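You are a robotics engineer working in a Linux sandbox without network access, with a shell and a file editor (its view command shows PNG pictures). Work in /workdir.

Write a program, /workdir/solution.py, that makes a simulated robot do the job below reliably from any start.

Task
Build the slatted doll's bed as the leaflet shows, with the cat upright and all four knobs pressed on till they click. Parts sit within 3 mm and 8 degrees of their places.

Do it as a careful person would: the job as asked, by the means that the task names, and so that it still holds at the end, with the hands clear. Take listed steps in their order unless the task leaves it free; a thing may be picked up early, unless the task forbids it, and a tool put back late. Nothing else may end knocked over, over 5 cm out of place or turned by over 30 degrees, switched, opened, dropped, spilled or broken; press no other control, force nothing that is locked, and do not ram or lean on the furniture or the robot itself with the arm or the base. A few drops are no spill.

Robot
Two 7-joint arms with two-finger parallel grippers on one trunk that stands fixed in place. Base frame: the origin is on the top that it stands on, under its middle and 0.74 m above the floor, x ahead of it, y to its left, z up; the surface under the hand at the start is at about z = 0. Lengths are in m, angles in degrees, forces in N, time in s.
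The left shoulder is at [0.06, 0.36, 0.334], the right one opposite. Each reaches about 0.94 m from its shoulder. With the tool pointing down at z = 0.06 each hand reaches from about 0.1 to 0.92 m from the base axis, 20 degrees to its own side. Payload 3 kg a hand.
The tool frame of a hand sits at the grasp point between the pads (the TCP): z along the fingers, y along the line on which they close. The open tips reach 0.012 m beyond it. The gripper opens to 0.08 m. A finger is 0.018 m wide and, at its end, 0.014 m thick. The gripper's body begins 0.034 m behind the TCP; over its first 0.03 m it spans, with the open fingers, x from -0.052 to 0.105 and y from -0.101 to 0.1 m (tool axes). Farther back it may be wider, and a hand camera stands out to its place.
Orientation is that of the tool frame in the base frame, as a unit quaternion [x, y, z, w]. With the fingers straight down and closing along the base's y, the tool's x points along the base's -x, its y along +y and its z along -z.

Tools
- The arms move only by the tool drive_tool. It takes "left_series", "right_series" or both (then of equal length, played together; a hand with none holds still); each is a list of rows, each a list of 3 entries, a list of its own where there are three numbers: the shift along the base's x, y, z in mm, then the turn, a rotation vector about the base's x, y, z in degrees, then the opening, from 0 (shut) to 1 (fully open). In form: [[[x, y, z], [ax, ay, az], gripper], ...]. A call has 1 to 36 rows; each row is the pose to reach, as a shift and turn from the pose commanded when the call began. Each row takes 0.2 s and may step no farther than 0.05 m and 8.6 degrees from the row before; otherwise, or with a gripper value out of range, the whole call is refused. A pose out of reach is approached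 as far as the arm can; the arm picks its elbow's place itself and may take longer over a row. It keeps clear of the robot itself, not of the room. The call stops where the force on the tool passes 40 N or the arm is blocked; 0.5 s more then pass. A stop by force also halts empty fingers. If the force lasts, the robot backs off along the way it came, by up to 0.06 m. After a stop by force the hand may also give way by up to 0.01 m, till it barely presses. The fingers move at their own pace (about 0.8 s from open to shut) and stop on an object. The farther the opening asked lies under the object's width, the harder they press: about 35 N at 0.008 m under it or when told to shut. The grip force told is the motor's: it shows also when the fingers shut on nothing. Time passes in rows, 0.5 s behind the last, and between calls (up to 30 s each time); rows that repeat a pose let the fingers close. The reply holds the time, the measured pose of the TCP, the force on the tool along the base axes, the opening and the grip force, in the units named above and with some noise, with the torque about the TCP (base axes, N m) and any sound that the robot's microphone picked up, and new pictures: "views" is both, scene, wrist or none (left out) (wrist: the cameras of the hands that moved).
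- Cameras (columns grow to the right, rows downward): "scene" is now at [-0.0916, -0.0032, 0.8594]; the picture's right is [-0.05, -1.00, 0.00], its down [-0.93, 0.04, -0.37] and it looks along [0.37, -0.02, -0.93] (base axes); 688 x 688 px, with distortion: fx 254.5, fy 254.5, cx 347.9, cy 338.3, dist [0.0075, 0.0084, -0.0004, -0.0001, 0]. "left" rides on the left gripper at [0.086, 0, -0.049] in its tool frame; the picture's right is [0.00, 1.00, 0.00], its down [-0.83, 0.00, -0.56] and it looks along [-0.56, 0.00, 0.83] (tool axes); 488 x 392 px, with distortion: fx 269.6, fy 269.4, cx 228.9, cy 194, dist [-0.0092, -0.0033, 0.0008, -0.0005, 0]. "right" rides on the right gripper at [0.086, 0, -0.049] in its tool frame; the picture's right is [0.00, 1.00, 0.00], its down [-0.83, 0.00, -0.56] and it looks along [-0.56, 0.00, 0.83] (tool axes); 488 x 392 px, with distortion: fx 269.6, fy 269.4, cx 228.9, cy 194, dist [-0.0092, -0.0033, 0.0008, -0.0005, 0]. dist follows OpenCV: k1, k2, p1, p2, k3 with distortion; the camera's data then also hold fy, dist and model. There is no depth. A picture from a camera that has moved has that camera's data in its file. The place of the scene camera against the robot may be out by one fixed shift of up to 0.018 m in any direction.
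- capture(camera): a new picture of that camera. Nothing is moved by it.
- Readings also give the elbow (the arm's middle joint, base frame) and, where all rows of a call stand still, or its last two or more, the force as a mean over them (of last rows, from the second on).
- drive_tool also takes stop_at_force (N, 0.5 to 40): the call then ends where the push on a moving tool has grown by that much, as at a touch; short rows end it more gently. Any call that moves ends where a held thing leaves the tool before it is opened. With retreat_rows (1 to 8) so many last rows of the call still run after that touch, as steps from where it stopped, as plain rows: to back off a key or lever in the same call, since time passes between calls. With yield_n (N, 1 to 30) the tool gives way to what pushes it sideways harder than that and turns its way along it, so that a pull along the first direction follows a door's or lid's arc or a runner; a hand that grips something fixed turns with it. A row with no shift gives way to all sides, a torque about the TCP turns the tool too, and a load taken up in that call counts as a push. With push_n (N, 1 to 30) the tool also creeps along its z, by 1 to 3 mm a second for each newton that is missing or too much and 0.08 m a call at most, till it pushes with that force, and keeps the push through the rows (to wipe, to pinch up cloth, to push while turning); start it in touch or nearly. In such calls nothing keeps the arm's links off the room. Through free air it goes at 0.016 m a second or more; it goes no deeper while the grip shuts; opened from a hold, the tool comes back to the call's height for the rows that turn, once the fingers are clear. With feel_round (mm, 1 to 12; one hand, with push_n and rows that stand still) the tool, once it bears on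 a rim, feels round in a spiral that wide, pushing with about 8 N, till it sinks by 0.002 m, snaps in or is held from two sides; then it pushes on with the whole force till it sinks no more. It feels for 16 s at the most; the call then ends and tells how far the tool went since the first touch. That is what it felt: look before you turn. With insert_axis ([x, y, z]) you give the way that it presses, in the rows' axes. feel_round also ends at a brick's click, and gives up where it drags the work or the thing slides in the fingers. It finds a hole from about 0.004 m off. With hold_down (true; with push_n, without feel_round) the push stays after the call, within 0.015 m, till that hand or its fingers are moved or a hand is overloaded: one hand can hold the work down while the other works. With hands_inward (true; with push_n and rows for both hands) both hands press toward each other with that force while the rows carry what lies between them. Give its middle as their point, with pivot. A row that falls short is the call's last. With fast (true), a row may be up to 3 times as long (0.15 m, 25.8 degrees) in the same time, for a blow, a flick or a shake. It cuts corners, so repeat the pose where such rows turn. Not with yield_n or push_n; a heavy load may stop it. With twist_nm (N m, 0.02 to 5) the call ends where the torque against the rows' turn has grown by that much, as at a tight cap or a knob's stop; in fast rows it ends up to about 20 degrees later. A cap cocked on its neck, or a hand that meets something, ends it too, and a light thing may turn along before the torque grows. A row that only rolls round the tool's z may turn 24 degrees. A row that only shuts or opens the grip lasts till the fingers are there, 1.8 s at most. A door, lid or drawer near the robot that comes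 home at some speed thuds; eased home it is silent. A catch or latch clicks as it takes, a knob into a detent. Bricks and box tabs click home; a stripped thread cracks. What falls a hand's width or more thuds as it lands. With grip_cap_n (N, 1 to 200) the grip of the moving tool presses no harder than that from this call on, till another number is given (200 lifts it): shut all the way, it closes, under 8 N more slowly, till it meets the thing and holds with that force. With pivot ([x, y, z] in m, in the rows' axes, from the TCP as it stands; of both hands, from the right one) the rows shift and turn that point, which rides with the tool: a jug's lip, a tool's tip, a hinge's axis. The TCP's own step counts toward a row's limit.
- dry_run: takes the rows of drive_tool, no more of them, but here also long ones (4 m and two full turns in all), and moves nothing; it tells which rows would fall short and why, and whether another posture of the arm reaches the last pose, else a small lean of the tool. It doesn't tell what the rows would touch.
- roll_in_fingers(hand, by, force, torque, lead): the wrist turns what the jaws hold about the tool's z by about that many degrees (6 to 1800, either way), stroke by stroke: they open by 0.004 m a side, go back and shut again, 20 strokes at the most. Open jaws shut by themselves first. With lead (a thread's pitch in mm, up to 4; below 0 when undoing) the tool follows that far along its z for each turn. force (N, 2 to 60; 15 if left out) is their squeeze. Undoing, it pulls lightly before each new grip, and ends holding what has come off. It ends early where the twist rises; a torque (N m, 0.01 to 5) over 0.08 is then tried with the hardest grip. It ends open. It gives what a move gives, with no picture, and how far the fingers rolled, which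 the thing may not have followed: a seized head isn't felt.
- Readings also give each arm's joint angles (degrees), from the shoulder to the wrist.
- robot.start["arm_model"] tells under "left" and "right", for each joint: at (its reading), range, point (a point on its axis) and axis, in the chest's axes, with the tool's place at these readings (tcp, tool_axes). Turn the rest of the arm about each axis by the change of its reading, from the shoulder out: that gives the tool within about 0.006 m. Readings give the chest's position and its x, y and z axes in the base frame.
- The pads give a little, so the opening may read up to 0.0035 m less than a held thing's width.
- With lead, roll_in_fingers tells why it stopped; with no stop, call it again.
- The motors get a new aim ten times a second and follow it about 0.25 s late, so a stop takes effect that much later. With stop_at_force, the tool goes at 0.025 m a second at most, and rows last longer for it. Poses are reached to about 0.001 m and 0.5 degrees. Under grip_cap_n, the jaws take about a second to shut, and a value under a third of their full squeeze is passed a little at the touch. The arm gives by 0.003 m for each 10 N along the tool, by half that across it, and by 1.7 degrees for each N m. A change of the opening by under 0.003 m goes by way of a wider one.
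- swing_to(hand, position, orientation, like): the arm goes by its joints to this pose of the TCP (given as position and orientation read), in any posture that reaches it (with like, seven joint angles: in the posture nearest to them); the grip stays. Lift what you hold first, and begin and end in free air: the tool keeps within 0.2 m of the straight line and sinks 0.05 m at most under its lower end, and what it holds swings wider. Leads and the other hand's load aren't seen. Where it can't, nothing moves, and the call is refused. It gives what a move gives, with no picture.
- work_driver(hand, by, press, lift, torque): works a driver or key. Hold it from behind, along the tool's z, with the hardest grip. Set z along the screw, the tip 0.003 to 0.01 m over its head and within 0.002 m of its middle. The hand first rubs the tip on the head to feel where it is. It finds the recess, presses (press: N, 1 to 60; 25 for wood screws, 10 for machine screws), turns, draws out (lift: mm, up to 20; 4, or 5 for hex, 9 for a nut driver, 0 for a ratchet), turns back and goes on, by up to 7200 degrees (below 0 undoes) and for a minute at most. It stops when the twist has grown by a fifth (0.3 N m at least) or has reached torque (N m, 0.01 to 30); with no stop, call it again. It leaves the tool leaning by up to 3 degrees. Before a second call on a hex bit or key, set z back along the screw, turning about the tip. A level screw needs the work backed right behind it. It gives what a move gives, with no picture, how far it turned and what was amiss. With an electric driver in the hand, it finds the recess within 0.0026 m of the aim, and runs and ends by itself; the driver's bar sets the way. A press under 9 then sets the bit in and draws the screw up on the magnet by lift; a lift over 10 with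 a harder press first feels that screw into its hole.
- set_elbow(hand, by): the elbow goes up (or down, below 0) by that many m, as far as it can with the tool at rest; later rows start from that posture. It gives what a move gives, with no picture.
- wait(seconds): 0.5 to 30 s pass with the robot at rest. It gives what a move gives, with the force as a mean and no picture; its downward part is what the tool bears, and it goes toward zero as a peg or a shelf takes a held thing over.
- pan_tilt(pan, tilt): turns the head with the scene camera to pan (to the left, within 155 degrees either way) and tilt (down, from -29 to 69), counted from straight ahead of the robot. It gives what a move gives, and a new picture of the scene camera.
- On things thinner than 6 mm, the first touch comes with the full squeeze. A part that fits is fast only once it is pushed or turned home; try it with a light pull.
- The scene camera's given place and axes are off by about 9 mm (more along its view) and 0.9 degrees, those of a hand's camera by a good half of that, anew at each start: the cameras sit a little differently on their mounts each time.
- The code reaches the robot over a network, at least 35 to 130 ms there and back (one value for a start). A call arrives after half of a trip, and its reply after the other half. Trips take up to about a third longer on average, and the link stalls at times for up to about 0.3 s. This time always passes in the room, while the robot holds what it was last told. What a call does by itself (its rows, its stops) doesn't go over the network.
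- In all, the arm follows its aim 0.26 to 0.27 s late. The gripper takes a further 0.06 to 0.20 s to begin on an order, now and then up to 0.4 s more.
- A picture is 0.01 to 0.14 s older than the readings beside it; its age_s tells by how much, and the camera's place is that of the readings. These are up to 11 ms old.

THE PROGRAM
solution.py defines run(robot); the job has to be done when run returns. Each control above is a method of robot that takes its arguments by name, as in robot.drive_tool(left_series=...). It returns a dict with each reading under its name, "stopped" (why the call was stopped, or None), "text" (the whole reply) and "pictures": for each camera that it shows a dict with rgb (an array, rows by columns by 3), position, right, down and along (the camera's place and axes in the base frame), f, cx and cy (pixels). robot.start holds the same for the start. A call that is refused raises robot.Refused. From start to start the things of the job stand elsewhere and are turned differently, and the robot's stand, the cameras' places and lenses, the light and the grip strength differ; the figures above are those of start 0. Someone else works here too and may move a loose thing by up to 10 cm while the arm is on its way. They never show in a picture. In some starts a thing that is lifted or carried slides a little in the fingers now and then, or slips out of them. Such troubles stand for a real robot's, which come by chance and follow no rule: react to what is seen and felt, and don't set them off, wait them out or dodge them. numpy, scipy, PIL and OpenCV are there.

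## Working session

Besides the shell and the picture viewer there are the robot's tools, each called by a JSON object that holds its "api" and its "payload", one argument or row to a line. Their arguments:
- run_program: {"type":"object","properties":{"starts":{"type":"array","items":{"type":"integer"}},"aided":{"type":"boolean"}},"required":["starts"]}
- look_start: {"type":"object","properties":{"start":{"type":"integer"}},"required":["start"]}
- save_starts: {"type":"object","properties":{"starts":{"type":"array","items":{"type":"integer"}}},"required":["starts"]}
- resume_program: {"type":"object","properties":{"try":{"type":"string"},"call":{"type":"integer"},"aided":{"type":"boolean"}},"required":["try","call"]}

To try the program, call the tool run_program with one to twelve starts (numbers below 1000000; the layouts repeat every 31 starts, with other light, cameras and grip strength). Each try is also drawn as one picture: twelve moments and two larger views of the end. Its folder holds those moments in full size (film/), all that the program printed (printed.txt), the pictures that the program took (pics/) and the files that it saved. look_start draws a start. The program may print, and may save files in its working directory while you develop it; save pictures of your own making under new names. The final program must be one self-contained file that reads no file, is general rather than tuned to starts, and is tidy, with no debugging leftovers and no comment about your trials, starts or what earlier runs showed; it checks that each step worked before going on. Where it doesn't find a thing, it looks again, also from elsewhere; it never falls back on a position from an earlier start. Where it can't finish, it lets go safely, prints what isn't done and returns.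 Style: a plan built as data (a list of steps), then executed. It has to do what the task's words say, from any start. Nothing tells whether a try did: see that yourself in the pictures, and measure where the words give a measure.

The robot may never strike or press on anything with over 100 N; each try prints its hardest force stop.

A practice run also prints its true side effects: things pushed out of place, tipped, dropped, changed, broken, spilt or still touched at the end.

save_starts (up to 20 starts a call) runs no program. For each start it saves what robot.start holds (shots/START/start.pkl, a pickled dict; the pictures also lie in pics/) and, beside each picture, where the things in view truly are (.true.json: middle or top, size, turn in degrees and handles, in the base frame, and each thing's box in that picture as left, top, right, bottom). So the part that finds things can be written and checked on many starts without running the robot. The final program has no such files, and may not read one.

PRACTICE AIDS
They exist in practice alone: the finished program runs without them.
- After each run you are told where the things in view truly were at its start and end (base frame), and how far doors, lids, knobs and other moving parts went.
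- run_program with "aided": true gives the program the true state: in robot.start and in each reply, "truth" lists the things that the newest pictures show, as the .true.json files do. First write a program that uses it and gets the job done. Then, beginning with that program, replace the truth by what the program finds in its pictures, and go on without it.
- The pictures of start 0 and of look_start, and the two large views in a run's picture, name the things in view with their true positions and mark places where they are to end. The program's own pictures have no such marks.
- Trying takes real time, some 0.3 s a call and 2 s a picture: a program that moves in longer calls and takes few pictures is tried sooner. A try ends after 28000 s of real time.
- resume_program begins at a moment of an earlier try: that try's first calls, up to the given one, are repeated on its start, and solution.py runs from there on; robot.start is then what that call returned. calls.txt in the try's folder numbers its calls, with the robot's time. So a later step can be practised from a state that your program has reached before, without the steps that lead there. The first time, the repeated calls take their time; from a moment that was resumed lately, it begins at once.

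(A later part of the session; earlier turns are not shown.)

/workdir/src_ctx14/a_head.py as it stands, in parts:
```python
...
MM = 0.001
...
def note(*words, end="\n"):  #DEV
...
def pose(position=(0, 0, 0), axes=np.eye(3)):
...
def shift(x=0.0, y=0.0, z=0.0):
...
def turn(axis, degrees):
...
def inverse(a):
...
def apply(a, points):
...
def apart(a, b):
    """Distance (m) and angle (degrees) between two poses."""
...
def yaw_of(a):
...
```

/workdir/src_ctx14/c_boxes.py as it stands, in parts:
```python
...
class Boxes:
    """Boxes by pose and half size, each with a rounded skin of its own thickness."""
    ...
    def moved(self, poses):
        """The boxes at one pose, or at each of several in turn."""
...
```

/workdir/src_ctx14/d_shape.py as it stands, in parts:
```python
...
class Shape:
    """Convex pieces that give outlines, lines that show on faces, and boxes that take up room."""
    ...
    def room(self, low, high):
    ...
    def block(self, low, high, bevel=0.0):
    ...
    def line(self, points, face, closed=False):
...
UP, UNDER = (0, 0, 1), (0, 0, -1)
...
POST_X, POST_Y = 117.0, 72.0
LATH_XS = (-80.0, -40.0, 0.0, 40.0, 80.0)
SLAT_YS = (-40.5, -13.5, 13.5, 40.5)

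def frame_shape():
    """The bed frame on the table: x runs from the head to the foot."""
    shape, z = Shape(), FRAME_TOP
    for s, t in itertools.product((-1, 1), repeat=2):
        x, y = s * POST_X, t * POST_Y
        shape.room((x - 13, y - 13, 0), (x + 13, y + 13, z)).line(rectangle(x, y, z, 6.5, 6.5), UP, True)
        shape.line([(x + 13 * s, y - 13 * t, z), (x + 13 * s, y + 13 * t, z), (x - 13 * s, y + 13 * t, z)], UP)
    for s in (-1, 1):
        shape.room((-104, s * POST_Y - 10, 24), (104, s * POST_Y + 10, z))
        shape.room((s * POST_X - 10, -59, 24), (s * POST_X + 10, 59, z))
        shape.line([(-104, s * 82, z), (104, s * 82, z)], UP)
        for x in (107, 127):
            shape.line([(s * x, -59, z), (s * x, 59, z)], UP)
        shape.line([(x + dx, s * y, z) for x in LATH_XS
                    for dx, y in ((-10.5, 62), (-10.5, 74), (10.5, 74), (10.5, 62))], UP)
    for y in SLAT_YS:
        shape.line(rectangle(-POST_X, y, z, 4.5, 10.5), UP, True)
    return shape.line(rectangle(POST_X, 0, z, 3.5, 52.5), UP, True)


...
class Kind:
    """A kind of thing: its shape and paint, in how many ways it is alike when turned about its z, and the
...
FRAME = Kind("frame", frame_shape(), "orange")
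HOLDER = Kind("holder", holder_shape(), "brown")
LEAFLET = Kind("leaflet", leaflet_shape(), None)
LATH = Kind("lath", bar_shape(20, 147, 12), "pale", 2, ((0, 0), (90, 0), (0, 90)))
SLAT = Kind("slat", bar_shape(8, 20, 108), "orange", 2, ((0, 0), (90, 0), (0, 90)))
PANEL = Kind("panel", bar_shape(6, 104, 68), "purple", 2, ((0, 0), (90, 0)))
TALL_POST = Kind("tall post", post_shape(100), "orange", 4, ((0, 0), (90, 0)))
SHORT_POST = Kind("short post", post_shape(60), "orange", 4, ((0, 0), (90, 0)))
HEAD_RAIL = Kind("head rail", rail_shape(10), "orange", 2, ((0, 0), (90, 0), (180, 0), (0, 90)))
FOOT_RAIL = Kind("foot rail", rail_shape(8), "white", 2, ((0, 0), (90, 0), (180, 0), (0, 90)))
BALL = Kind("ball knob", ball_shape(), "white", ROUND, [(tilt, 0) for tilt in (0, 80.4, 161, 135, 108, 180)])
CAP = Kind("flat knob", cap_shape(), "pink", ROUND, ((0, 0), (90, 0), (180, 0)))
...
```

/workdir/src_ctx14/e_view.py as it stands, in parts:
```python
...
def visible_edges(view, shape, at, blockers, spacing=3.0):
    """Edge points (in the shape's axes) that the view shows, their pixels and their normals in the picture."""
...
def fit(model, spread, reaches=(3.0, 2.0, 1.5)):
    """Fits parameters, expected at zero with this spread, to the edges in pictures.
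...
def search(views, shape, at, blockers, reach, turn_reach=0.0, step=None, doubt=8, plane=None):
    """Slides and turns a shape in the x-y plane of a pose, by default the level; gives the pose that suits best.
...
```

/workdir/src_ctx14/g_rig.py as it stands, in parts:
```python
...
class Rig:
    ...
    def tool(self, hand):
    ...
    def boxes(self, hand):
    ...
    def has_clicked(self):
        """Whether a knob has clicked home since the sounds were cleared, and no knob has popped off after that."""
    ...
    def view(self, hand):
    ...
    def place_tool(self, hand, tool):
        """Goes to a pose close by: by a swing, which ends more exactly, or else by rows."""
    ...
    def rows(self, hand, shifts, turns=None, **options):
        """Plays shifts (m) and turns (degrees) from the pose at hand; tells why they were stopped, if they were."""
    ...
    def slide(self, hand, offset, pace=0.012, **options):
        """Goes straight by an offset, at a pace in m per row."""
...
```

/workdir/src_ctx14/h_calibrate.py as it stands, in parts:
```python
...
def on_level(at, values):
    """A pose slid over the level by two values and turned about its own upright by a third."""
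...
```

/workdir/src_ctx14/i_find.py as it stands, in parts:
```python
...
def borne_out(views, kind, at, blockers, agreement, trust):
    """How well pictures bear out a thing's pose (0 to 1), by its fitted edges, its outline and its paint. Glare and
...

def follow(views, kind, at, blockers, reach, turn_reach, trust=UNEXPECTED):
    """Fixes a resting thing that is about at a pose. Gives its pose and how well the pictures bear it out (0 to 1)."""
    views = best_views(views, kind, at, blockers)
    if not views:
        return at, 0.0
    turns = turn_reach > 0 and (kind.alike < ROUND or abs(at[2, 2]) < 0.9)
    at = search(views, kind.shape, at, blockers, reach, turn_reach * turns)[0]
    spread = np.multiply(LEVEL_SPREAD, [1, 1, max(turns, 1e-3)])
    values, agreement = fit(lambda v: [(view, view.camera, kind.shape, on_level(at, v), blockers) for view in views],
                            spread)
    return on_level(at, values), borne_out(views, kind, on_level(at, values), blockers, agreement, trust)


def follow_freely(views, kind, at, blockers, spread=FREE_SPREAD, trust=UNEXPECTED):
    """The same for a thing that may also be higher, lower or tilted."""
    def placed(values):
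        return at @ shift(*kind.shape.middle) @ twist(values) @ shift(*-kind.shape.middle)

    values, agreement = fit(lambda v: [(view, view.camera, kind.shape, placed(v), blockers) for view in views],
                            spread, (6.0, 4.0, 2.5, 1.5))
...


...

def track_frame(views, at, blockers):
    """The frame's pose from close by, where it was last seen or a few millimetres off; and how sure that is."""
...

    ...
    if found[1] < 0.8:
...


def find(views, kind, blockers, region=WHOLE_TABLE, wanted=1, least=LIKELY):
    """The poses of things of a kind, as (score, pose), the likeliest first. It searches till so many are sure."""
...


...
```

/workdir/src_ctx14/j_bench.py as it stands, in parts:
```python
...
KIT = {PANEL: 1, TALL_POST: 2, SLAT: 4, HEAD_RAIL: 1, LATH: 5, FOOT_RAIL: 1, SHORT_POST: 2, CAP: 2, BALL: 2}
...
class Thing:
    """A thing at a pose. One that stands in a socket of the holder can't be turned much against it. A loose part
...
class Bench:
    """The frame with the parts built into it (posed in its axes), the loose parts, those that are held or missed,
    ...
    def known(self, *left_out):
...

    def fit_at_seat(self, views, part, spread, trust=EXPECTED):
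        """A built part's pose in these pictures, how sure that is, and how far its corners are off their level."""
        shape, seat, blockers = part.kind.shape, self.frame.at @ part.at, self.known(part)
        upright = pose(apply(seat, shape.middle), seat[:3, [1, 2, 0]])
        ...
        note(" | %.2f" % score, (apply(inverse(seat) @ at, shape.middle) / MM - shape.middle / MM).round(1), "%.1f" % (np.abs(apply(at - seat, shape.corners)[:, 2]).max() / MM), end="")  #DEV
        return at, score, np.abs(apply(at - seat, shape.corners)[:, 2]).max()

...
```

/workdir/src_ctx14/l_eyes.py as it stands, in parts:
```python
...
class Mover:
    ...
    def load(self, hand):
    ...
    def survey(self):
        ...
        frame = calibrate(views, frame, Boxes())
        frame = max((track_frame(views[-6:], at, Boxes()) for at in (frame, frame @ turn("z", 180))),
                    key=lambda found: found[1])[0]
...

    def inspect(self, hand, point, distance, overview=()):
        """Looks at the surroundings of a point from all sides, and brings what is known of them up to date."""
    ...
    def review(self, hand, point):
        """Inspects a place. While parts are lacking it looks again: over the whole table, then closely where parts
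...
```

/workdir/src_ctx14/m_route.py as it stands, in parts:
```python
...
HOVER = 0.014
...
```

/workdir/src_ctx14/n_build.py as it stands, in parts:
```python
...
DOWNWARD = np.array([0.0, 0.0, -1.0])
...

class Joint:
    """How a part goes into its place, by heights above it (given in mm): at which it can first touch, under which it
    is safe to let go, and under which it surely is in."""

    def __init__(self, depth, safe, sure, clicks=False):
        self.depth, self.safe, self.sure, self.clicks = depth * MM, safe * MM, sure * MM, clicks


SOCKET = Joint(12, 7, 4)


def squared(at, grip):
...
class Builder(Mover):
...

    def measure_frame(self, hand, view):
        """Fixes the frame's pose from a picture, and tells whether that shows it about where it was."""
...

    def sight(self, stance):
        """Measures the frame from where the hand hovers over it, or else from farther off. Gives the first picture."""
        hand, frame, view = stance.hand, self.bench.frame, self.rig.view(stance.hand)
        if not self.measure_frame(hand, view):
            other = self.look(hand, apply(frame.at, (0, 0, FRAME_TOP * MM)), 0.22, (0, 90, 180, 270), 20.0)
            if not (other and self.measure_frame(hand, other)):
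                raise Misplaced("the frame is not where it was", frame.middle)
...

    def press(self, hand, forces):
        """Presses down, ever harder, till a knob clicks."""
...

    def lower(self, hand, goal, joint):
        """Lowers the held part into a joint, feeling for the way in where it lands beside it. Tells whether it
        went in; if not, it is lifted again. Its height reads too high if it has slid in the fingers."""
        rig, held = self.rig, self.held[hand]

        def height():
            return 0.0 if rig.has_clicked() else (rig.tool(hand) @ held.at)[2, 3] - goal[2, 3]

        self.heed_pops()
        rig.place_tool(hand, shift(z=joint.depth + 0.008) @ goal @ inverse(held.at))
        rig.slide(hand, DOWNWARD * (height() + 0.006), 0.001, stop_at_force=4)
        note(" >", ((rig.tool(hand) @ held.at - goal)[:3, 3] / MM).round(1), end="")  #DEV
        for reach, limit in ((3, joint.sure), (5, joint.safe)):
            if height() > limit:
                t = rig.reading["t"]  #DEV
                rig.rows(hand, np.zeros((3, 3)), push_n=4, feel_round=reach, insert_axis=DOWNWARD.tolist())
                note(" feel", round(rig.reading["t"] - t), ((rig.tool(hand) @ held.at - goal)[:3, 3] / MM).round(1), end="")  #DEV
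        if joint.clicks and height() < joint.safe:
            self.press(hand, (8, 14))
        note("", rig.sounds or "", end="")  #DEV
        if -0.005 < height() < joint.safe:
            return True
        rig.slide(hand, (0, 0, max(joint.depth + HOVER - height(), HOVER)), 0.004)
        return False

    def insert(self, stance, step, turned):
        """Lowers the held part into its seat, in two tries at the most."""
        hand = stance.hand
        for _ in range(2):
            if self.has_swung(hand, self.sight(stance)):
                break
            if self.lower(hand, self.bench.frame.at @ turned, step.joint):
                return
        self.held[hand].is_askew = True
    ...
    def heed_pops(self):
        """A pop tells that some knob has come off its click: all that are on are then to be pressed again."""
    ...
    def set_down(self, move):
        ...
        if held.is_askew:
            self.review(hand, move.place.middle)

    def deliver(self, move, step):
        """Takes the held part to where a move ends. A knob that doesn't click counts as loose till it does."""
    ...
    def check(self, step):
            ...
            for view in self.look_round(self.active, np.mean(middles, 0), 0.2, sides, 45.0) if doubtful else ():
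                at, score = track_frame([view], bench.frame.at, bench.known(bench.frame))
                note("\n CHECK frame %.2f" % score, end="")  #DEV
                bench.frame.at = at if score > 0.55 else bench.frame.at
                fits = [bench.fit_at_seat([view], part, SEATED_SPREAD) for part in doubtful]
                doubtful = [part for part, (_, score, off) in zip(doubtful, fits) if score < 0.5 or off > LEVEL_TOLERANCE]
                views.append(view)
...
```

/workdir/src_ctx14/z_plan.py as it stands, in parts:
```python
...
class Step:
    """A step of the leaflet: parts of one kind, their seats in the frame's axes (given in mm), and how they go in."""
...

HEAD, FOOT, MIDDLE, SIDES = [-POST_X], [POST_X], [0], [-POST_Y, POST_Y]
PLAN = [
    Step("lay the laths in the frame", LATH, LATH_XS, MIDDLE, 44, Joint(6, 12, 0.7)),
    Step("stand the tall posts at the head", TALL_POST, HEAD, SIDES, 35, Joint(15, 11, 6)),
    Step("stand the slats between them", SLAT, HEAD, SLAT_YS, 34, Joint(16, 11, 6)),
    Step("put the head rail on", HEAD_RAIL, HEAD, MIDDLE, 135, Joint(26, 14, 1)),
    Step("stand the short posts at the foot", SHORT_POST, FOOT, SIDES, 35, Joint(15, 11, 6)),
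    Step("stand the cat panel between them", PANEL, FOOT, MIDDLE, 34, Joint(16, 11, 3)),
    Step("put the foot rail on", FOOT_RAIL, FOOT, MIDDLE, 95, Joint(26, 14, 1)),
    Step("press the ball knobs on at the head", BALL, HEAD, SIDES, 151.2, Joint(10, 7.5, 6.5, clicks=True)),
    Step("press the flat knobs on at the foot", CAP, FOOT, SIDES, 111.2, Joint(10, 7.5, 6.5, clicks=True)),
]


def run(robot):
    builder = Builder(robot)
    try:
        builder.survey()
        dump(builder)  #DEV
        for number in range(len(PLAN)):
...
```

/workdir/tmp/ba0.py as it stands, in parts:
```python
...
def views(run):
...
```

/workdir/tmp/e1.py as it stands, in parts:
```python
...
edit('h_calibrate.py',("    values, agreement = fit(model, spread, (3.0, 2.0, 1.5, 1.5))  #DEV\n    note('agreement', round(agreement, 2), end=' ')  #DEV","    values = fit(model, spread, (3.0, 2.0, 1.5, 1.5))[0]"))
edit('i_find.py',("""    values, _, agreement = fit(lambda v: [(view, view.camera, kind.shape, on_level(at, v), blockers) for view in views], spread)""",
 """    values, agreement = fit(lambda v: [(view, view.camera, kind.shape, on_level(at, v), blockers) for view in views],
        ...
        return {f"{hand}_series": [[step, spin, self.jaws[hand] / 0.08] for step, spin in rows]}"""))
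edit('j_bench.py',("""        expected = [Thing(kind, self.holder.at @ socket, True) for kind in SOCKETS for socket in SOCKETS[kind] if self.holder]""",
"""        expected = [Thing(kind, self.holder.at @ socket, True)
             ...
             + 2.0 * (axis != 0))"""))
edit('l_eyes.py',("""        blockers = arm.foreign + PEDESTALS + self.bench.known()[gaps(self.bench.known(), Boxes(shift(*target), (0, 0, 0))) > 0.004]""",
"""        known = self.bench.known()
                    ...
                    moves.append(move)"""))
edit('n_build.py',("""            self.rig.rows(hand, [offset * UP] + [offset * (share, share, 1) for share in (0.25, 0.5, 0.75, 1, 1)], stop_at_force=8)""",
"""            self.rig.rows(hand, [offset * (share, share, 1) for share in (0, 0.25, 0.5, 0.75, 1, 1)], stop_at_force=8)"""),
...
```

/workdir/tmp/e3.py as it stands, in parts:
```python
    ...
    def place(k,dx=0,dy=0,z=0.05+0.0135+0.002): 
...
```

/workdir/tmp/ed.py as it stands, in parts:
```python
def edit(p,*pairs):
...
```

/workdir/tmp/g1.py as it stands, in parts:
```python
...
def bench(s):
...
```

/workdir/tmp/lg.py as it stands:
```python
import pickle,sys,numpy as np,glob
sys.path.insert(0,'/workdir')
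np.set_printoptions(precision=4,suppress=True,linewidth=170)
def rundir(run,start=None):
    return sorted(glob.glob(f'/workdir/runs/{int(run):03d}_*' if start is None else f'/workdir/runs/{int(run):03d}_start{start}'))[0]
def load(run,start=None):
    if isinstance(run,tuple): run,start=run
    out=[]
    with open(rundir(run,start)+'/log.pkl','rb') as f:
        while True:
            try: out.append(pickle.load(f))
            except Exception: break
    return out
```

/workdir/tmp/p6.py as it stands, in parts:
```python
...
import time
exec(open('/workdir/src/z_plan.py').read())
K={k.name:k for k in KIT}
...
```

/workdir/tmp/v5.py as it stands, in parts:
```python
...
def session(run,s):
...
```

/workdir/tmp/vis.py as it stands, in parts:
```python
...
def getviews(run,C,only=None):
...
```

```bash
cd /workdir/tmp; cat > u6.py <<'E'
from p6 import *
import re
def with_laths():
    sh=copy.copy(FRAME.shape)
    sh.lines=[l for l in FRAME.shape.lines if not (abs(l[0][0])<.1 and abs(l[1][0])<.1 and abs(l[0][1])>.061 and abs(l[0][1])<.075)]
    for x in LATH_XS:
        S=shift(x*MM,0,.044)
        sh.cores=sh.cores+LATH.shape.cores.moved(S); sh.hulls=sh.hulls+[apply(S,h) for h in LATH.shape.hulls]
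    return sh
SH=with_laths()
def track(shape,views,at,bl,thr=0.8):
    def fitted(start,reaches):
        values,ag=fit(lambda v:[(view,view.camera,shape,on_level(start,v),bl) for view in views],[0.002,0.002,0.005],reaches)
        return on_level(start,values),ag
    f=fitted(at,(4,2.5,1.5))
    if f[1]<thr: f=max(f,fitted(search(views,shape,at,bl,0.009,4.0)[0],(3,2,1.5)),key=lambda i:i[1])
    return f
if __name__=='__main__':
  run,s=39,18605
  d,C=session(run,s); L=load(run,s)
  F=shift(.2445,-.043)@turn('z',-93)@shift(.0002,.001)
  B=Bench(); B.frame=Thing(FRAME,F)
  B.built=[Thing(st.kind,seat) for st in PLAN[:3] for seat in st.seats]
  V=getviews((run,s),C,lambda i,n:i in range(318,410) or i in range(748,762))
  for v in V:
    n=len(visible_edges(v,FRAME.shape,F,B.known(B.frame))[0])
    if n<60: continue
    holding=v.r[v.name+'_grip_width']<0.028 and v.call>340
    bl=B.known(B.frame,*B.built[:5])
    if holding: bl=bl+HEAD_RAIL.shape.boxes.moved(pose(v.tool[:3,3]-[0,0,.012],F[:3,:3]))
    out=[track(SH,[v],st,bl) for st in (F,F@shift(x=.0056),F@shift(x=-.003),F@shift(y=.004)@turn('z',1.5))]
    print(v.call,v.r['t'],n,holding,' | '.join('%.2f %s %.2f'%(sc,((inverse(F)@a)[:2,3]*1e3).round(1),yaw_of(inverse(F)@a)) for a,sc in out))
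E
python u6.py
```

```text
318 623.1 213 False 0.89 [ 0.1 -0.1] 0.12 | 0.89 [ 0.1 -0.1] 0.11 | 0.89 [ 0.1 -0.1] 0.12 | 0.86 [0.2 0.1] 0.37
332 645.1 189 False 0.83 [ 0.3 -0.1] 0.11 | 0.83 [ 0.3 -0.1] 0.11 | 0.83 [ 0.3 -0.1] 0.11 | 0.83 [ 0.3 -0.1] 0.08
338 658.1 216 False 0.88 [0.2 0.2] 0.19 | 0.88 [0.2 0.2] 0.19 | 0.88 [0.2 0.2] 0.20 | 0.84 [0.2 0.5] 0.43
356 688.3 132 True 0.71 [-0.5  0. ] 0.07 | 0.72 [-0.5  0. ] 0.06 | 0.73 [-0.5 -0. ] 0.07 | 0.72 [-0.4  0.1] -0.03
362 727.6 135 True 0.72 [-0.5  0.2] 0.09 | 0.70 [-0.4  0.2] 0.11 | 0.73 [-0.5  0.2] 0.09 | 0.72 [-0.5  0.3] 0.03
374 781.3 67 False 0.70 [0.7 0. ] 0.14 | 0.69 [ 0.7 -0. ] 0.15 | 0.75 [0.6 0. ] 0.11 | 0.74 [0.6 0.3] -0.03
376 786.1 140 False 0.81 [0.3 0.3] 0.07 | 0.81 [0.3 0.3] 0.07 | 0.81 [0.3 0.3] 0.05 | 0.81 [0.4 0.1] 0.27
380 790.7 123 False 0.77 [0.4 0.2] 0.16 | 0.75 [0.2 0.7] -0.20 | 0.76 [ 0.5 -0.1] 0.39 | 0.77 [0.3 0.3] 0.05
382 797.4 89 False 0.90 [0.3 0.6] 0.07 | 0.83 [ 0.4 -0.4] 0.45 | 0.89 [0.2 0.6] 0.06 | 0.87 [0.3 0.4] 0.24
397 820.2 216 True 0.81 [0.2 0.2] 0.07 | 0.81 [0.2 0.2] 0.07 | 0.80 [0.2 0.2] 0.06 | 0.82 [0.2 0.2] 0.14
399 823.0 403 True 0.37 [0.  0.2] 0.19 | 0.37 [0.  0.2] 0.19 | 0.37 [0.  0.2] 0.19 | 0.37 [0.1 0.2] 0.23
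406 864.1 213 True 0.79 [-0.2 -0.1] 0.02 | 0.79 [-0.2 -0.2] 0.01 | 0.79 [-0.2 -0.2] 0.01 | 0.80 [-0.2 -0.2] 0.13
753 1919.8 134 True 0.63 [0. 0.] -0.04 | 0.61 [0.  0.1] -0.04 | 0.67 [-0.1  0.1] -0.09 | 0.72 [-0.1  0.5] -0.33
759 1933.6 180 False 0.85 [ 0.1 -0.3] 0.03 | 0.86 [ 0.1 -0.3] 0.03 | 0.86 [ 0.1 -0.3] 0.04 | 0.81 [0.1 0. ] 0.28
```

```bash
cd /workdir/tmp; cat > u7.py <<'E'
from lg import *
import re,glob,collections
texts=collections.Counter()
for f in sorted(glob.glob('/workdir/runs/03[4-9]_*/log.txt')):
    run,s=map(int,re.findall(r'(\d+)_start(\d+)',f)[0]); lines=open(f).read().split('\n'); L=None
    for j,l in enumerate(lines):
        m=re.match(r'(slat|tall post|short post|panel) \[[^\]]*\] (?:OVER )?[lr] (\d+).*?(> \[.*)',l)
        if m:
            z=[float(x.split()[-1]) for x in re.findall(r'(?:>|feel \d+) \[([^\]]*)\]',l)]
            if z[-1]>4.5 or len(z)>2 or z[0]>19:
                if L is None:
                    try: L=load(run,s)
                    except Exception: L=[]
                st=[(r['stopped'] or 'None')[31:75] for n,kw,r in L if kw.get('feel_round') and 't' in r and r['t']>int(m[2])][:l.count('feel')]
                print(run,s,m[1],m[2],z,st,'=>',lines[j+1][:90])
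E
python u7.py
```

```text
34 9302 short post 663 [8.6, 8.9] ['t sank and bears again, or is held from two '] =>  CHECK frame 0.89 | 0.67 [-0.1  0.1  0.4] 0.5 | 0.56 [-0.1 -0.1  0.4] 0.5
36 205 slat 475 [-2.4, 12.1, -3.2] [''] =>  ! Trouble('a slat would not go in') 564.4 [0.355 0.184 0.16 ]
37 15624 slat 447 [16.9, 15.8, 14.8, 14.8, 14.2, 13.1] ['', '', '', ''] =>  ! Trouble('a slat would not go in') 560.0 [0.332 0.191 0.16 ]
37 15656 slat 584 [12.6, 12.1, 11.5, 26.1, 11.4, 10.9] ['', '', 'it sank and bears again, or is held from two', ''] =>  CHECK frame 0.87 | 0.83 [ 0.  0. -2.] 2.0 | 0.69 [ 0.1  0.1 -1.5] 1.5 | 0.54 [ 0.  -0.1 -
37 15689 short post 812 [4.8] [] =>  CHECK frame 0.97 | 0.71 [-0.  -0.2  0.1] 0.1
37 15721 short post 762 [28.5, 20.5, 14.7, 25.9, 10.9] ['t sank and bears again, or is held from two ', 't sank and bears again, or is held from two ', 't sank and bears again, or is held from two '] =>  CHECK frame 0.92 | 0.60 [ 0.2 -0.3  0.3] 0.4 | 0.08 [-0.   0.9  5.3] 5.9
37 15721 short post 866 [15.2, 15.2, 15.2, 15.2, 15.2, 15.1] ['', '', '', ''] =>  ! Trouble('a short post would not go in') 967.1 [ 0.238 -0.163  0.102]
37 15721 panel 1039 [15.2, 11.1, 1.0] ['it sank and bears again, or is held from two', 'it sank and bears again, or is held from two'] =>  CHECK frame 0.96 | 0.56 [-0.   0.9  6.3] 7.7
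37 15954 slat 631 [13.1, 12.9, 13.0, 12.9, 12.8, 12.9] ['', '', '', ''] =>  ! Trouble('a slat would not go in') 732.6 [0.275 0.071 0.15 ]
37 15987 slat 790 [6.1, 5.1] [''] =>  CHECK frame 0.90 | 0.77 [ 0.1  0.1 -1.7] 1.7 | 0.70 [ 0.1 -0.3 -1.8] 1.8 | 0.80 [-0.1 -0.
38 16638 panel 860 [23.8, 20.5, 18.9, 21.1, 11.6, 9.3] ['', '', 'it sank and bears again, or is held from two', ''] =>  CHECK frame 0.78 | 0.68 [-0.4 -0.1 -2.6] 2.6 ears 0.74
```

```bash
cd /workdir/tmp; cat > u8.py <<'E'
from u6 import *
def refine(views,at,bl):
    values,ag=fit(lambda v:[(view,view.camera,FRAME.shape,on_level(at,v),bl) for view in views],[0.0005,0.0005,0.003],(2.0,1.5))
    return on_level(at,values),ag
for s in map(int,sys.argv[1:]):
    d,C=session(39,s); L=load(39,s); V={v.call:v for v in getviews((39,s),C)}
    T=[];t=0
    for n,kw,r in L: t=r.get('t',t) if n not in('capture','dry_run') else t; T.append(t)
    B=Bench(); B.frame=Thing(FRAME,d['frame']); 
    for l in open(rundir(39,s)+'/log.txt'):
        m=re.match(r'([a-z ]+) \[([^\]]*)\] ([lr]) (\d+).*> \[',l)
        if not m: continue
        st=next(x for x in PLAN if x.kind.name==m[1]); xy=np.array(m[2].split(),float)*MM
        seat=min(st.seats,key=lambda a:np.linalg.norm(a[:2,3]-xy)); h={'l':'left','r':'right'}[m[3]]
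        i=next(i for i,(n,kw,r) in enumerate(L) if T[i]>int(m[4]) and kw.get('stop_at_force')==4)
        v=V[max(k for k in V if k<i)]; after=V[min(k for k in V if k>i)]
        there=B.frame.at@seat; load_=st.kind.shape.boxes.moved(shift(z=v.tool[2,3]-L[i-1][2][h+'_position'][2]+st.joint.depth+.008)@there)
        bl=B.known(B.frame)+load_
        old=track(FRAME.shape,[v],B.frame.at,bl)
        if st is not PLAN[0]:
            bl2=B.known(B.frame,*B.built[:5])+load_; F=B.frame.at
            f=lambda a:'%.2f %5.1f %5.1f %5.2f'%(a[1],*((inverse(F)@a[0])[:2,3]*1e3),yaw_of(inverse(F)@a[0]))
            new=track(SH,[v],F,bl2); off=track(SH,[v],F@shift(.005,.002),bl2); oo=track(FRAME.shape,[v],F@shift(.005,.002),bl)
            print('%-10s'%m[1],f(old),'|',f(new),'|',f(refine([v],new[0],bl)),'|| off: old %.1f new %.1f'%(apart(oo[0],old[0])[0]*1e3,apart(off[0],new[0])[0]*1e3))
        B.frame.at=old[0]
        if all(p.at is not seat for p in B.built): B.built.append(Thing(st.kind,seat))
        if not st.joint.clicks: B.frame.at=track(FRAME.shape,[after],B.frame.at,B.known(B.frame))[0]
E
python u8.py 18604 18615 18623
```

```text
tall post  1.00   0.0   0.3  0.04 | 0.85   0.1   0.3  0.03 | 1.00   0.0   0.3  0.04 || off: old 0.1 new 0.1
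tall post  0.99  -0.1   0.2 -0.04 | 0.89   0.1   0.1 -0.05 | 0.99  -0.1   0.2 -0.05 || off: old 0.1 new 0.0
slat       0.95   0.2  -0.0  0.04 | 0.79   0.2  -0.0  0.02 | 0.95   0.2  -0.0  0.04 || off: old 0.0 new 0.0
slat       0.90  -0.1  -0.0 -0.02 | 0.75   0.1  -0.0 -0.05 | 0.91  -0.0  -0.0 -0.04 || off: old 0.0 new 0.0
slat       0.88   0.1  -0.9 -0.06 | 0.72   0.2  -0.9 -0.11 | 0.87   0.1  -0.9 -0.09 || off: old 0.0 new 0.0
slat       0.91   0.1   0.1  0.08 | 0.74   0.2   0.1  0.07 | 0.91   0.1   0.1  0.09 || off: old 0.0 new 0.0
head rail  0.89   0.1   0.5  0.10 | 0.72   0.4   0.5  0.09 | 0.89   0.2   0.5  0.10 || off: old 4.3 new 0.0
short post 0.99  -0.0  -0.1 -0.04 | 0.89   0.0  -0.1 -0.05 | 0.99  -0.0  -0.1 -0.04 || off: old 0.1 new 0.1
short post 0.98  -0.1  -0.1 -0.04 | 0.76  -0.2  -0.1 -0.05 | 0.98  -0.1  -0.1 -0.05 || off: old 0.0 new 0.0
panel      0.97   0.4  -0.1  0.07 | 0.80   0.4   0.0  0.09 | 0.97   0.4  -0.1  0.08 || off: old 0.0 new 0.0
foot rail  0.94   0.0  -0.4  0.06 | 0.66   0.1  -0.6  0.07 | 0.96   0.0  -0.5  0.08 || off: old 1.3 new 0.0
ball knob  0.70  -0.2   0.1 -0.07 | 0.73   0.2   0.1 -0.07 | 0.70  -0.1   0.1 -0.07 || off: old 0.2 new 0.0
ball knob  0.88  -0.2  -0.0  0.06 | 0.87  -0.2  -0.3  0.03 | 0.86  -0.2  -0.2  0.05 || off: old 0.0 new 0.1
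flat knob  0.94   0.2  -0.2 -0.00 | 0.84   0.2  -0.2  0.01 | 0.94   0.2  -0.2 -0.00 || off: old 0.0 new 0.0Traceback (most recent call last):
  File "/workdir/tmp/u8.py", line 16, in <module>
    v=V[max(k for k in V if k<i)]; after=V[min(k for k in V if k>i)]
                                           ~~~^^^^^^^^^^^^^^^^^^^^^
ValueError: min() iterable argument is empty
```

```bash
cd /workdir; sed -n '/^panel/,/^ball/p' runs/039_start18606/log.txt | cut -c1-260 | head -24; echo; sed -n '/^head rail/,/^short/p' runs/039_start18613/log.txt | cut -c1-260 | head -12; echo; grep -B1 -A5 "Misplaced('a lath" runs/039_start18613/log.txt runs/039_start18628/log.txt runs/039_start18605/log.txt -h | cut -c1-200; echo; grep -h -E "^(head|foot) rail \[" runs/03[4-9]_*/log.txt | grep -v "26\.[0-9]\] feel 17.*26\." | grep feel | sed 's/.*\(| frame[^>]*>\)/\1/' | cut -c1-140
```

```text
panel [117.   0.] l 717 c2.4 seen 0.56 p0.79 s0.8 [-1.4 -1.1] seen 0.72 p0.94 s0.8 [-0.   2.5] w-1.0  Fz -0.9 | frame 0.76 [-0.6  0.1] 0.05 > [ 0.3 -0.1  0.1] 
 CHECK frame 0.72 | 0.56 [-0.5 -0.2 -2.9] 2.9
 CHECK frame 0.79 | 0.65 [-0.  -0.2 -2.8] 2.9
 CHECK frame 0.80 | 0.48 [-0.3 -0.  -4.3] 4.4 | 0.66 [-0.5 -0.1 -3.5] 4.0 ALL painted 0.73
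 ! Misplaced('a panel is not in its seat') 763.0 [ 0.34  -0.218  0.177]

  seated? panel | 0.58 [-0.1 -0.3  0.2] 0.7
foot rail [117.   0.] r 780 c5.5 seen 0.79 p0.73 s1.0 [1.6 0.9] seen 0.01 p0.09 s0.8 [ 3.1 -5. ]
 ! Misplaced('a foot rail is not where it was') 793.4 [ 0.555 -0.425  0.059]

  seated? foot rail | 0.07 [0.  8.6 6. ] 7.7  fallen foot rail [0.9  0.02] (array([ 0.486, -0.391,  0.008]), array([0., 0., 1.]))

foot rail [117.   0.] r 816 c5.0 seen 0.75 p0.79 s1.0 [-0.  -0.9] seen 0.89 p0.83 s0.9 [-0.4  0.3] w-0.7  Fz -0.8 | frame 0.94 [ 0.4 -0.1] 0.06 > [0.2 0.  0.1] 
 CHECK frame 0.71 | 0.76 [-0.6  0.7  0.4] 0.7
ball knob [-117.  -72.] r 851 c0.0 seen 0.67 p0.91 s1.0 [0.  0.2] seen 0.64 p0.86 s1.0 [-0.3  0.3] w-2.4  Fz 0.2 | frame 0.67 [-1.3 -0.3] 0.12 > [ 0.4  0.4 -0.1] ['snap']

head rail [-117.    0.] r 612 c4.5 seen 0.86 p0.88 s1.0 [ 0.2 -0. ] seen 0.80 p0.90 s0.9 [-0.4  0.3] w-0.9  Fz -0.2 | frame 0.96 [-0.2  0.2] 0.0 > [0.1 0.  5.5] feel 17 [0.6 2.7 5.4] 
 CHECK frame 0.81 | 0.40 [0.  0.3 2.7] 3.2
 CHECK frame 0.92 | 0.47 [ 0.1 -0.3  5.1] 6.1
 CHECK frame 0.77 | 0.47 [ 0.4 -0.4  5.6] 6.4 | 0.83 [ 0.1 -0.   4.9] 7.3 ALL painted 0.84
 ! Misplaced('a head rail is not in its seat') 677.1 [ 0.29  -0.144  0.252]

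  seated? head rail | 0.71 [ 0.6 -0.2  4. ] 5.0
head rail [-117.    0.] l 700 c0.7 seen 0.71 p0.93 s0.9 [-0.4 -0.1] seen 0.79 p0.90 s0.9 [0.3 0.4] w-1.1  Fz 0.3 | frame 0.96 [0.1 0. ] 0.0 > [-0.3 -0.4 -1. ] 
 CHECK frame 0.81 | 0.66 [0.5 0.1 0.8] 0.9
short post [117. -72.] r 741 c0.0 seen 0.63 p0.84 s1.0 [-0.4  0.7] seen 0.62 p0.72 s1.0 [ 0.6 -0.4] w-0.9  Fz -0.3 | frame 0.90 [0.2 0.1] 0.03 > [-0.3  0.6 12.9] feel 9 [-1.2 -1.9  0. ] 

lath [40.  0.] r 147 c6.8 seen 0.61 p0.93 s1.0 [ 1.1 -0.2] seen 0.12 p0.00 s0.9 [ 0.5 -0.7]
 ! Misplaced('a lath is not where it was') 164.1 [ 0.272 -0.43   0.056]

  seated? lath | 0.26 [-0.  -1.1 -3.2] 3.5
  seated? lath | 0.15 [-0.  -0.  -4.1] 4.2
  seated? lath | 0.16 [ 0.  -3.7  2.8] 5.8
  seated? lath | 0.15 [-0.   0.  -0.8] 1.6  fallen lath [0.81 0.15] (array([ 0.196, -0.415,  0.006]), array([0., 0., 1.]))
--
lath [-80.   0.] r 323 c5.4 seen 0.70 p0.81 s1.0 [0.7 0.2] seen 0.16 p0.00 s0.9 [-4.9 -2.4]
 ! Misplaced('a lath is not where it was') 338.6 [0.212 0.001 0.057]

  seated? lath | 0.10 [ 0.  -0.1 -1.2] 6.3  fallen lath [0.85 0.17] (array([ 0.189, -0.022,  0.006]), array([0., 0., 1.]))

lath [-80.   0.] r 355 c2.3 seen 0.64 p0.88 s1.0 [0.2 0.7] seen 0.67 p0.92 s1.0 [-2.  -0.3] w-0.6  Fz 0.3 swing 0 0.45/0.45 | frame 0.89 [-0.2  0.1] 0.05 swing 0 0.47/0.47 > [-0.3 -0.1  0.2] 
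 CHECK frame 0.99 | 0.60 [ 0.1 -0.  -1.4] 1.4 | 0.58 [-0.1  0.2 -1.2] 2.0 | 0.69 [-0.4 -0.2 -1.3] 1.7 | 0.57 [-0.3 -0.1 -1.2] 1.2 | 0.74 [ 0.1 -0.1 -1.5] 1.5
--
lath [-80.   0.] r 292 c6.0 seen 0.70 p0.93 s1.0 [1.5 0.4] seen 0.12 p0.00 s1.0 [-4.2  0.3]
 ! Misplaced('a lath is not where it was') 312.6 [ 0.352 -0.46   0.057]
  fallen lath [0.83 0.14] (array([ 0.28 , -0.488,  0.006]), array([0., 0., 1.]))

lath [-80.   0.] r 330 c13.3 seen 0.47 p0.53 s1.0 [ 2.2 -0.6] seen 0.71 p0.87 s0.8 [-3.1  1.4] w-0.7  Fz 0.0 swing 0 0.41/0.41 | frame 0.92 [-0.5  0. ] 0.14 swing 0 0.48/0.48 > [-0.1  0.1  1.9] feel 1
 CHECK frame 0.98 | 0.77 [-0.8 -0.  -1.4] 2.4 | 0.67 [ 0.1  0.6 -1.7] 1.8 | 0.62 [-0.3 -0.1 -1.2] 1.2 | 0.61 [ 0.   0.1 -1.4] 1.8
lath [80.  0.] l 390 c8.4 seen 0.64 p0.56 s1.0 [-0.2  0.6] seen 0.69 p0.86 s0.8 [-1.1 -0.1] w-0.8  out [20.  0.  4.] -9 Fz -1.0 swing 0 0.38/0.38 | frame 0.92 [-0.1  0.8] 0.14 swing 0 0.43/0.43 > [-0.

| frame 1.00 [-0.3  0.1] 0.03 hand 0.74/0.73 > [-0.4 -0.1  1.7] feel 17 [ 1.6 -0.3  2.2] 
| frame 0.96 [0.1 0.2] 0.1 hand 0.84/0.90 > [ 0.9 -0.5  3.4] feel 17 [ 0.4 -1.2  3.5] 
| frame 0.93 [ 0.3 -0.3] 0.06 > [0.1 0.3 1.4] feel 17 [ 0.5 -1.8  1. ] 
| frame 0.94 [ 0.1 -0.7] 0.02 > [0.4 0.  3.8] feel 17 [ 2.7 -0.3  4.2] 
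| frame 1.00 [-0.3  0.8] 0.09 > [ 0.2 -0.4  2.3] feel 17 [-0.9  1.2  2.7] 
| frame 0.95 [ 0.1 -0. ] 0.16 > [-0.1  0.3  2.7] feel 17 [-1.5  1.3  2.9] 
| frame 0.93 [-0.2 -0.3] 0.03 > [ 0.1 -0.   1.7] feel 17 [0.8 1.8 2. ] 
| frame 0.85 [-0.4 -0.1] 0.05 > [ 0.6 -0.8 29.8] feel 17 [-1.9  0.2 30.3] feel 17 [ 3.1 -0.3 30.3] 
| frame 0.96 [-0.2  0.2] 0.0 > [0.1 0.  5.5] feel 17 [0.6 2.7 5.4] 
| frame 0.93 [0.7 0.2] 0.1 > [-1.1 -0.2  5.8] feel 17 [-2.1 -3.   5.8] 
| frame 0.85 [ 0.4 -0.3] 0.15 > [ 1.1 -0.6 24. ] feel 19 [-1.7 -2.2  5.5] 
| frame 0.89 [ 0.3 -0.1] 0.12 > [1.1 0.4 5.6] feel 17 [ 1.2 -1.7  5.9] 
| frame 0.98 [-0.4  0.5] 0.07 > [0.1 0.6 2.6] feel 17 [-1.6  0.3  2.8] 
```

```bash
cd /workdir; cat > tmp/e2.py <<'E'
import sys; sys.path.insert(0,'tmp'); from ed import edit
edit('d_shape.py',('''def frame_shape():
    """The bed frame on the table: x runs from the head to the foot."""''','''def frame_shape(has_laths=False):
    """The bed frame on the table, with empty notches or with the laths in them: x runs from the head to the foot."""'''),
('''        shape.line([(x + dx, s * y, z) for x in LATH_XS
                    for dx, y in ((-10.5, 62), (-10.5, 74), (10.5, 74), (10.5, 62))], UP)
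''','''        if not has_laths:
            shape.line([(x + dx, s * y, z) for x in LATH_XS
                        for dx, y in ((-10.5, 62), (-10.5, 74), (10.5, 74), (10.5, 62))], UP)
    for x in LATH_XS * has_laths:
        shape.hulls.append(Shape().block((x - 10, -73.5, z - 6), (x + 10, 73.5, z + 6), 1.0).hulls[0])
        shape.room((x - 10, -73.5, z - 6), (x + 10, 73.5, z + 6))
'''),
('''HOLDER = Kind("holder"''','''LATHED_FRAME = frame_shape(has_laths=True)
HOLDER = Kind("holder"'''))
edit('i_find.py',(('''    values, agreement = fit(lambda v: [(view, view.camera, kind.shape, on_level(at, v)''','''def follow_freely'''),
'''    at, agreement = fit_on_level(views, kind.shape, at, blockers, spread)
    return at, borne_out(views, kind, at, blockers, agreement, trust)


'''),
('''def follow(views, kind''','''def fit_on_level(views, shape, at, blockers, spread, reaches=(3.0, 2.0, 1.5)):
    values, agreement = fit(lambda v: [(view, view.camera, shape, on_level(at, v), blockers) for view in views],
                            spread, reaches)
    return on_level(at, values), agreement


def follow(views, kind'''),
(('''def track_frame''','''def find(views'''),'''def track(views, shape, at, blockers):
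    """A large shape's pose from close by, where it was last seen or a few millimetres off; and how sure that is."""
    spread = (0.002, 0.002, 0.005)
    found = fit_on_level(views, shape, at, blockers, spread, (4.0, 2.5, 1.5))
    if found[1] < 0.8:
        slid = fit_on_level(views, shape, search(views, shape, at, blockers, 0.009, 4.0)[0], blockers, spread)
        found = slid if slid[1] > found[1] + 0.07 else found
    return found


'''))
edit('l_eyes.py',("(track_frame(views[-6:], at, Boxes()) for","(track(views[-6:], FRAME.shape, at, Boxes()) for"))
edit('j_bench.py',('''    def fit_at_seat(self''','''    def measure_frame(self, view, load=Boxes()):
        """Fixes the frame's pose from a picture, and tells whether that shows it about where it was. Once the laths
        hide its notches, it is they that tell where it is along its length."""
        frame, laths = self.frame, [part for part in self.built if part.kind is LATH]
        blockers = self.known(frame) + load
        if len(laths) == KIT[LATH]:
            at = track([view], LATHED_FRAME, frame.at, self.known(frame, *laths) + load)[0]
            at, score = fit_on_level([view], FRAME.shape, at, blockers, (0.0005, 0.0005, 0.003), (2.0, 1.5))
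        else:
            at, score = track([view], FRAME.shape, frame.at, blockers)
        note(" | frame %.2f" % score, ((at - frame.at)[:2, 3] / MM).round(1), round(apart(at, frame.at)[1], 2), end="")  #DEV
        frame.at = at if score > 0.55 else frame.at
        return score > 0.55

    def fit_at_seat(self'''),
('''how sure that is, and how far its corners are off their level."""''','''how sure that is, and how far its corners are off their level.
        Since the seat bears it, corners that seem too low count only by half."""'''),
('''        return at, score, np.abs(apply(at - seat, shape.corners)[:, 2]).max()''',
'''        raised = apply(at - seat, shape.corners)[:, 2]
        return at, score, max(raised.max(), -raised.min() / 2)'''))
edit('n_build.py',
(('''class Joint:''','''SOCKET = '''),'''class Joint:
    """How a part goes into its place, by heights above it (given in mm): at which it can first touch, under which it
    is safe to let go, and under which there is no need to feel for the way in. The slack is how far it may have slid
    down in the fingers. Where it stops short on the parts under it, it is lowered again by each of the asides."""

    def __init__(self, depth, safe, sure, slack=8, asides=(), clicks=False):
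        self.depth, self.safe, self.sure, self.slack = depth * MM, safe * MM, sure * MM, slack * MM
        self.asides, self.clicks = np.multiply(asides, MM), clicks


'''),
("SOCKET = Joint(12, 7, 4)","SOCKET = Joint(12, 7, 4, slack=24)"),
(('''    def measure_frame(self, hand, view):''','''    def sight('''),''),
('''        if not self.measure_frame(hand, view):''','''        if not self.bench.measure_frame(view, self.load(hand).moved(view.tool)):'''),
('''            if not (other and self.measure_frame(hand, other)):''','''            if not (other and self.bench.measure_frame(other)):'''),
(('''    def lower(self''','''    def insert('''),'''    def lower(self, hand, goal, joint):
        """Lowers the held part into a joint, feeling for the way in where it lands beside it. Tells whether it
        went in; if not, it is lifted again. Its height reads too high if it has slid in the fingers."""
        rig, held = self.rig, self.held[hand]

        def height():
            return 0.0 if rig.has_clicked() else (rig.tool(hand) @ held.at)[2, 3] - goal[2, 3]

        def descend(above, aside=0.0):
            rig.place_tool(hand, shift(z=above) @ goal @ shift(x=aside) @ inverse(held.at))
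            rig.slide(hand, DOWNWARD * (above + 0.006), 0.001, stop_at_force=4)
            note(" >", ((rig.tool(hand) @ held.at - goal)[:3, 3] / MM).round(1), end="")  #DEV

        self.heed_pops()
        descend(joint.depth + joint.slack)
        safe = max(joint.safe, height() - 0.8 * joint.depth if height() > joint.depth else 0)
        for reach, limit in ((3, joint.sure), (5, safe)):
            if height() > limit:
                t = rig.reading["t"]  #DEV
                rig.rows(hand, np.zeros((3, 3)), push_n=4, feel_round=reach, insert_axis=DOWNWARD.tolist())
                note(" feel", round(rig.reading["t"] - t), ((rig.tool(hand) @ held.at - goal)[:3, 3] / MM).round(1), end="")  #DEV
        for aside in joint.asides:
            if 0.004 < height() < safe:
                descend(height() + 0.005, aside)
        if joint.clicks and height() < safe:
            self.press(hand, (8, 14))
        note("", rig.sounds or "", end="")  #DEV
        if -0.005 < height() < safe:
            return True
        rig.slide(hand, (0, 0, max(joint.depth + HOVER - height(), HOVER)), 0.004)
        return False

'''),
('''            self.review(hand, move.place.middle)
''','''            self.review(hand, move.place.middle)
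            self.inspect(hand, self.bench.frame.middle, 0.26)
'''),
('''                at, score = track_frame([view], bench.frame.at, bench.known(bench.frame))
                note("\\n CHECK frame %.2f" % score, end="")  #DEV
                bench.frame.at = at if score > 0.55 else bench.frame.at
''','''                note("\\n CHECK", end="")  #DEV
                bench.measure_frame(view)
'''))
edit('n_build.py',("        safe = max(joint.safe, height() - 0.8 * joint.depth if height() > joint.depth else 0)\n",
"        safe = max(joint.safe, height() - 0.8 * joint.depth)\n"))
edit('z_plan.py',(('HEAD, FOOT','\n\ndef run'),'''HEAD, FOOT, MIDDLE, SIDES = [-POST_X], [POST_X], [0], [-POST_Y, POST_Y]
NOTCH = Joint(6, 12, 0.7)
MORTISE = Joint(15, 11, 6, slack=24)
SLOT = Joint(16, 11, 6, slack=24)
GROOVE = Joint(16, 11, 3, slack=24)
OVER_DOWELS = Joint(26, 14, 8, asides=(0, 0.8, -0.8))
ON_DOWEL = Joint(10, 7.5, 6.5, clicks=True)
PLAN = [
    Step("lay the laths in the frame", LATH, LATH_XS, MIDDLE, 44, NOTCH),
    Step("stand the tall posts at the head", TALL_POST, HEAD, SIDES, 35, MORTISE),
    Step("stand the slats between them", SLAT, HEAD, SLAT_YS, 34, SLOT),
    Step("put the head rail on", HEAD_RAIL, HEAD, MIDDLE, 135, OVER_DOWELS),
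    Step("stand the short posts at the foot", SHORT_POST, FOOT, SIDES, 35, MORTISE),
    Step("stand the cat panel between them", PANEL, FOOT, MIDDLE, 34, GROOVE),
    Step("put the foot rail on", FOOT_RAIL, FOOT, MIDDLE, 95, OVER_DOWELS),
    Step("press the ball knobs on at the head", BALL, HEAD, SIDES, 151.2, ON_DOWEL),
    Step("press the flat knobs on at the foot", CAP, FOOT, SIDES, 111.2, ON_DOWEL),
]
'''))
E
python tmp/e2.py && ./build.sh final && python tmp/unused.py
cd tmp; cat > u9.py <<'E'
from p6 import *
run,s=39,18605
d,C=session(run,s); L=load(run,s)
F=shift(.2445,-.043)@turn('z',-93)@shift(.0002,.001)
B=Bench(); B.frame=Thing(FRAME,F)
B.built=[Thing(st.kind,seat) for st in PLAN[:3] for seat in st.seats]
for v in getviews((run,s),C,lambda i,n:i in (332,356,362,397,406,753,759)):
    ld=HEAD_RAIL.shape.boxes.moved(pose(v.tool[:3,3]-[0,0,.012],F[:3,:3])) if 340<v.call<755 else Boxes()
    out=[]
    for st in (F,F@shift(x=.0056),F@shift(x=-.003),F@shift(y=.004)@turn('z',1.5)):
        B.frame.at=st; ok=B.measure_frame(v,ld); a=B.frame.at
        out.append('%d %s %.2f'%(ok,((inverse(F)@a)[:2,3]*1e3).round(1),yaw_of(inverse(F)@a)))
    print(v.call,' | '.join(out))
E
python u9.py
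```

```text
2806 solution.py
unused attr set()
undefined set()
long []
332 1 [ 0.2 -0. ] 0.21 | 1 [ 0.2 -0. ] 0.20 | 1 [ 0.3 -0. ] 0.24 | 1 [ 0.1 -0. ] 0.28
356 1 [-0.5 -0. ] 0.08 | 1 [-0.5  0.3] -0.24 | 1 [-0.5 -0. ] 0.08 | 1 [-0.5  0.7] -0.54
362 1 [-0.5  0.2] 0.10 | 1 [-0.5  0.2] 0.10 | 1 [-0.5  0.2] 0.10 | 1 [-0.5  0.3] 0.04
397 1 [0.2 0.3] 0.15 | 1 [0.2 0.3] 0.14 | 1 [0.2 0.2] 0.13 | 1 [0.2 0.1] 0.18
406 1 [-0.2 -0.1] 0.05 | 1 [-0.2 -0.1] 0.05 | 1 [-0.2 -0.1] 0.05 | 1 [-0.2 -0.1] -0.01
753 1 [-0.  0.] -0.02 | 1 [ 0.1 -0.5] 0.46 | 1 [-0.1  0.1] -0.06 | 1 [ 0.1 -0.3] 0.29
759 1 [ 0.  -0.2] 0.05 | 1 [ 0.2 -0.3] 0.02 | 1 [-0.  -0.2] 0.06 | 1 [ 0.1 -0. ] 0.26
```

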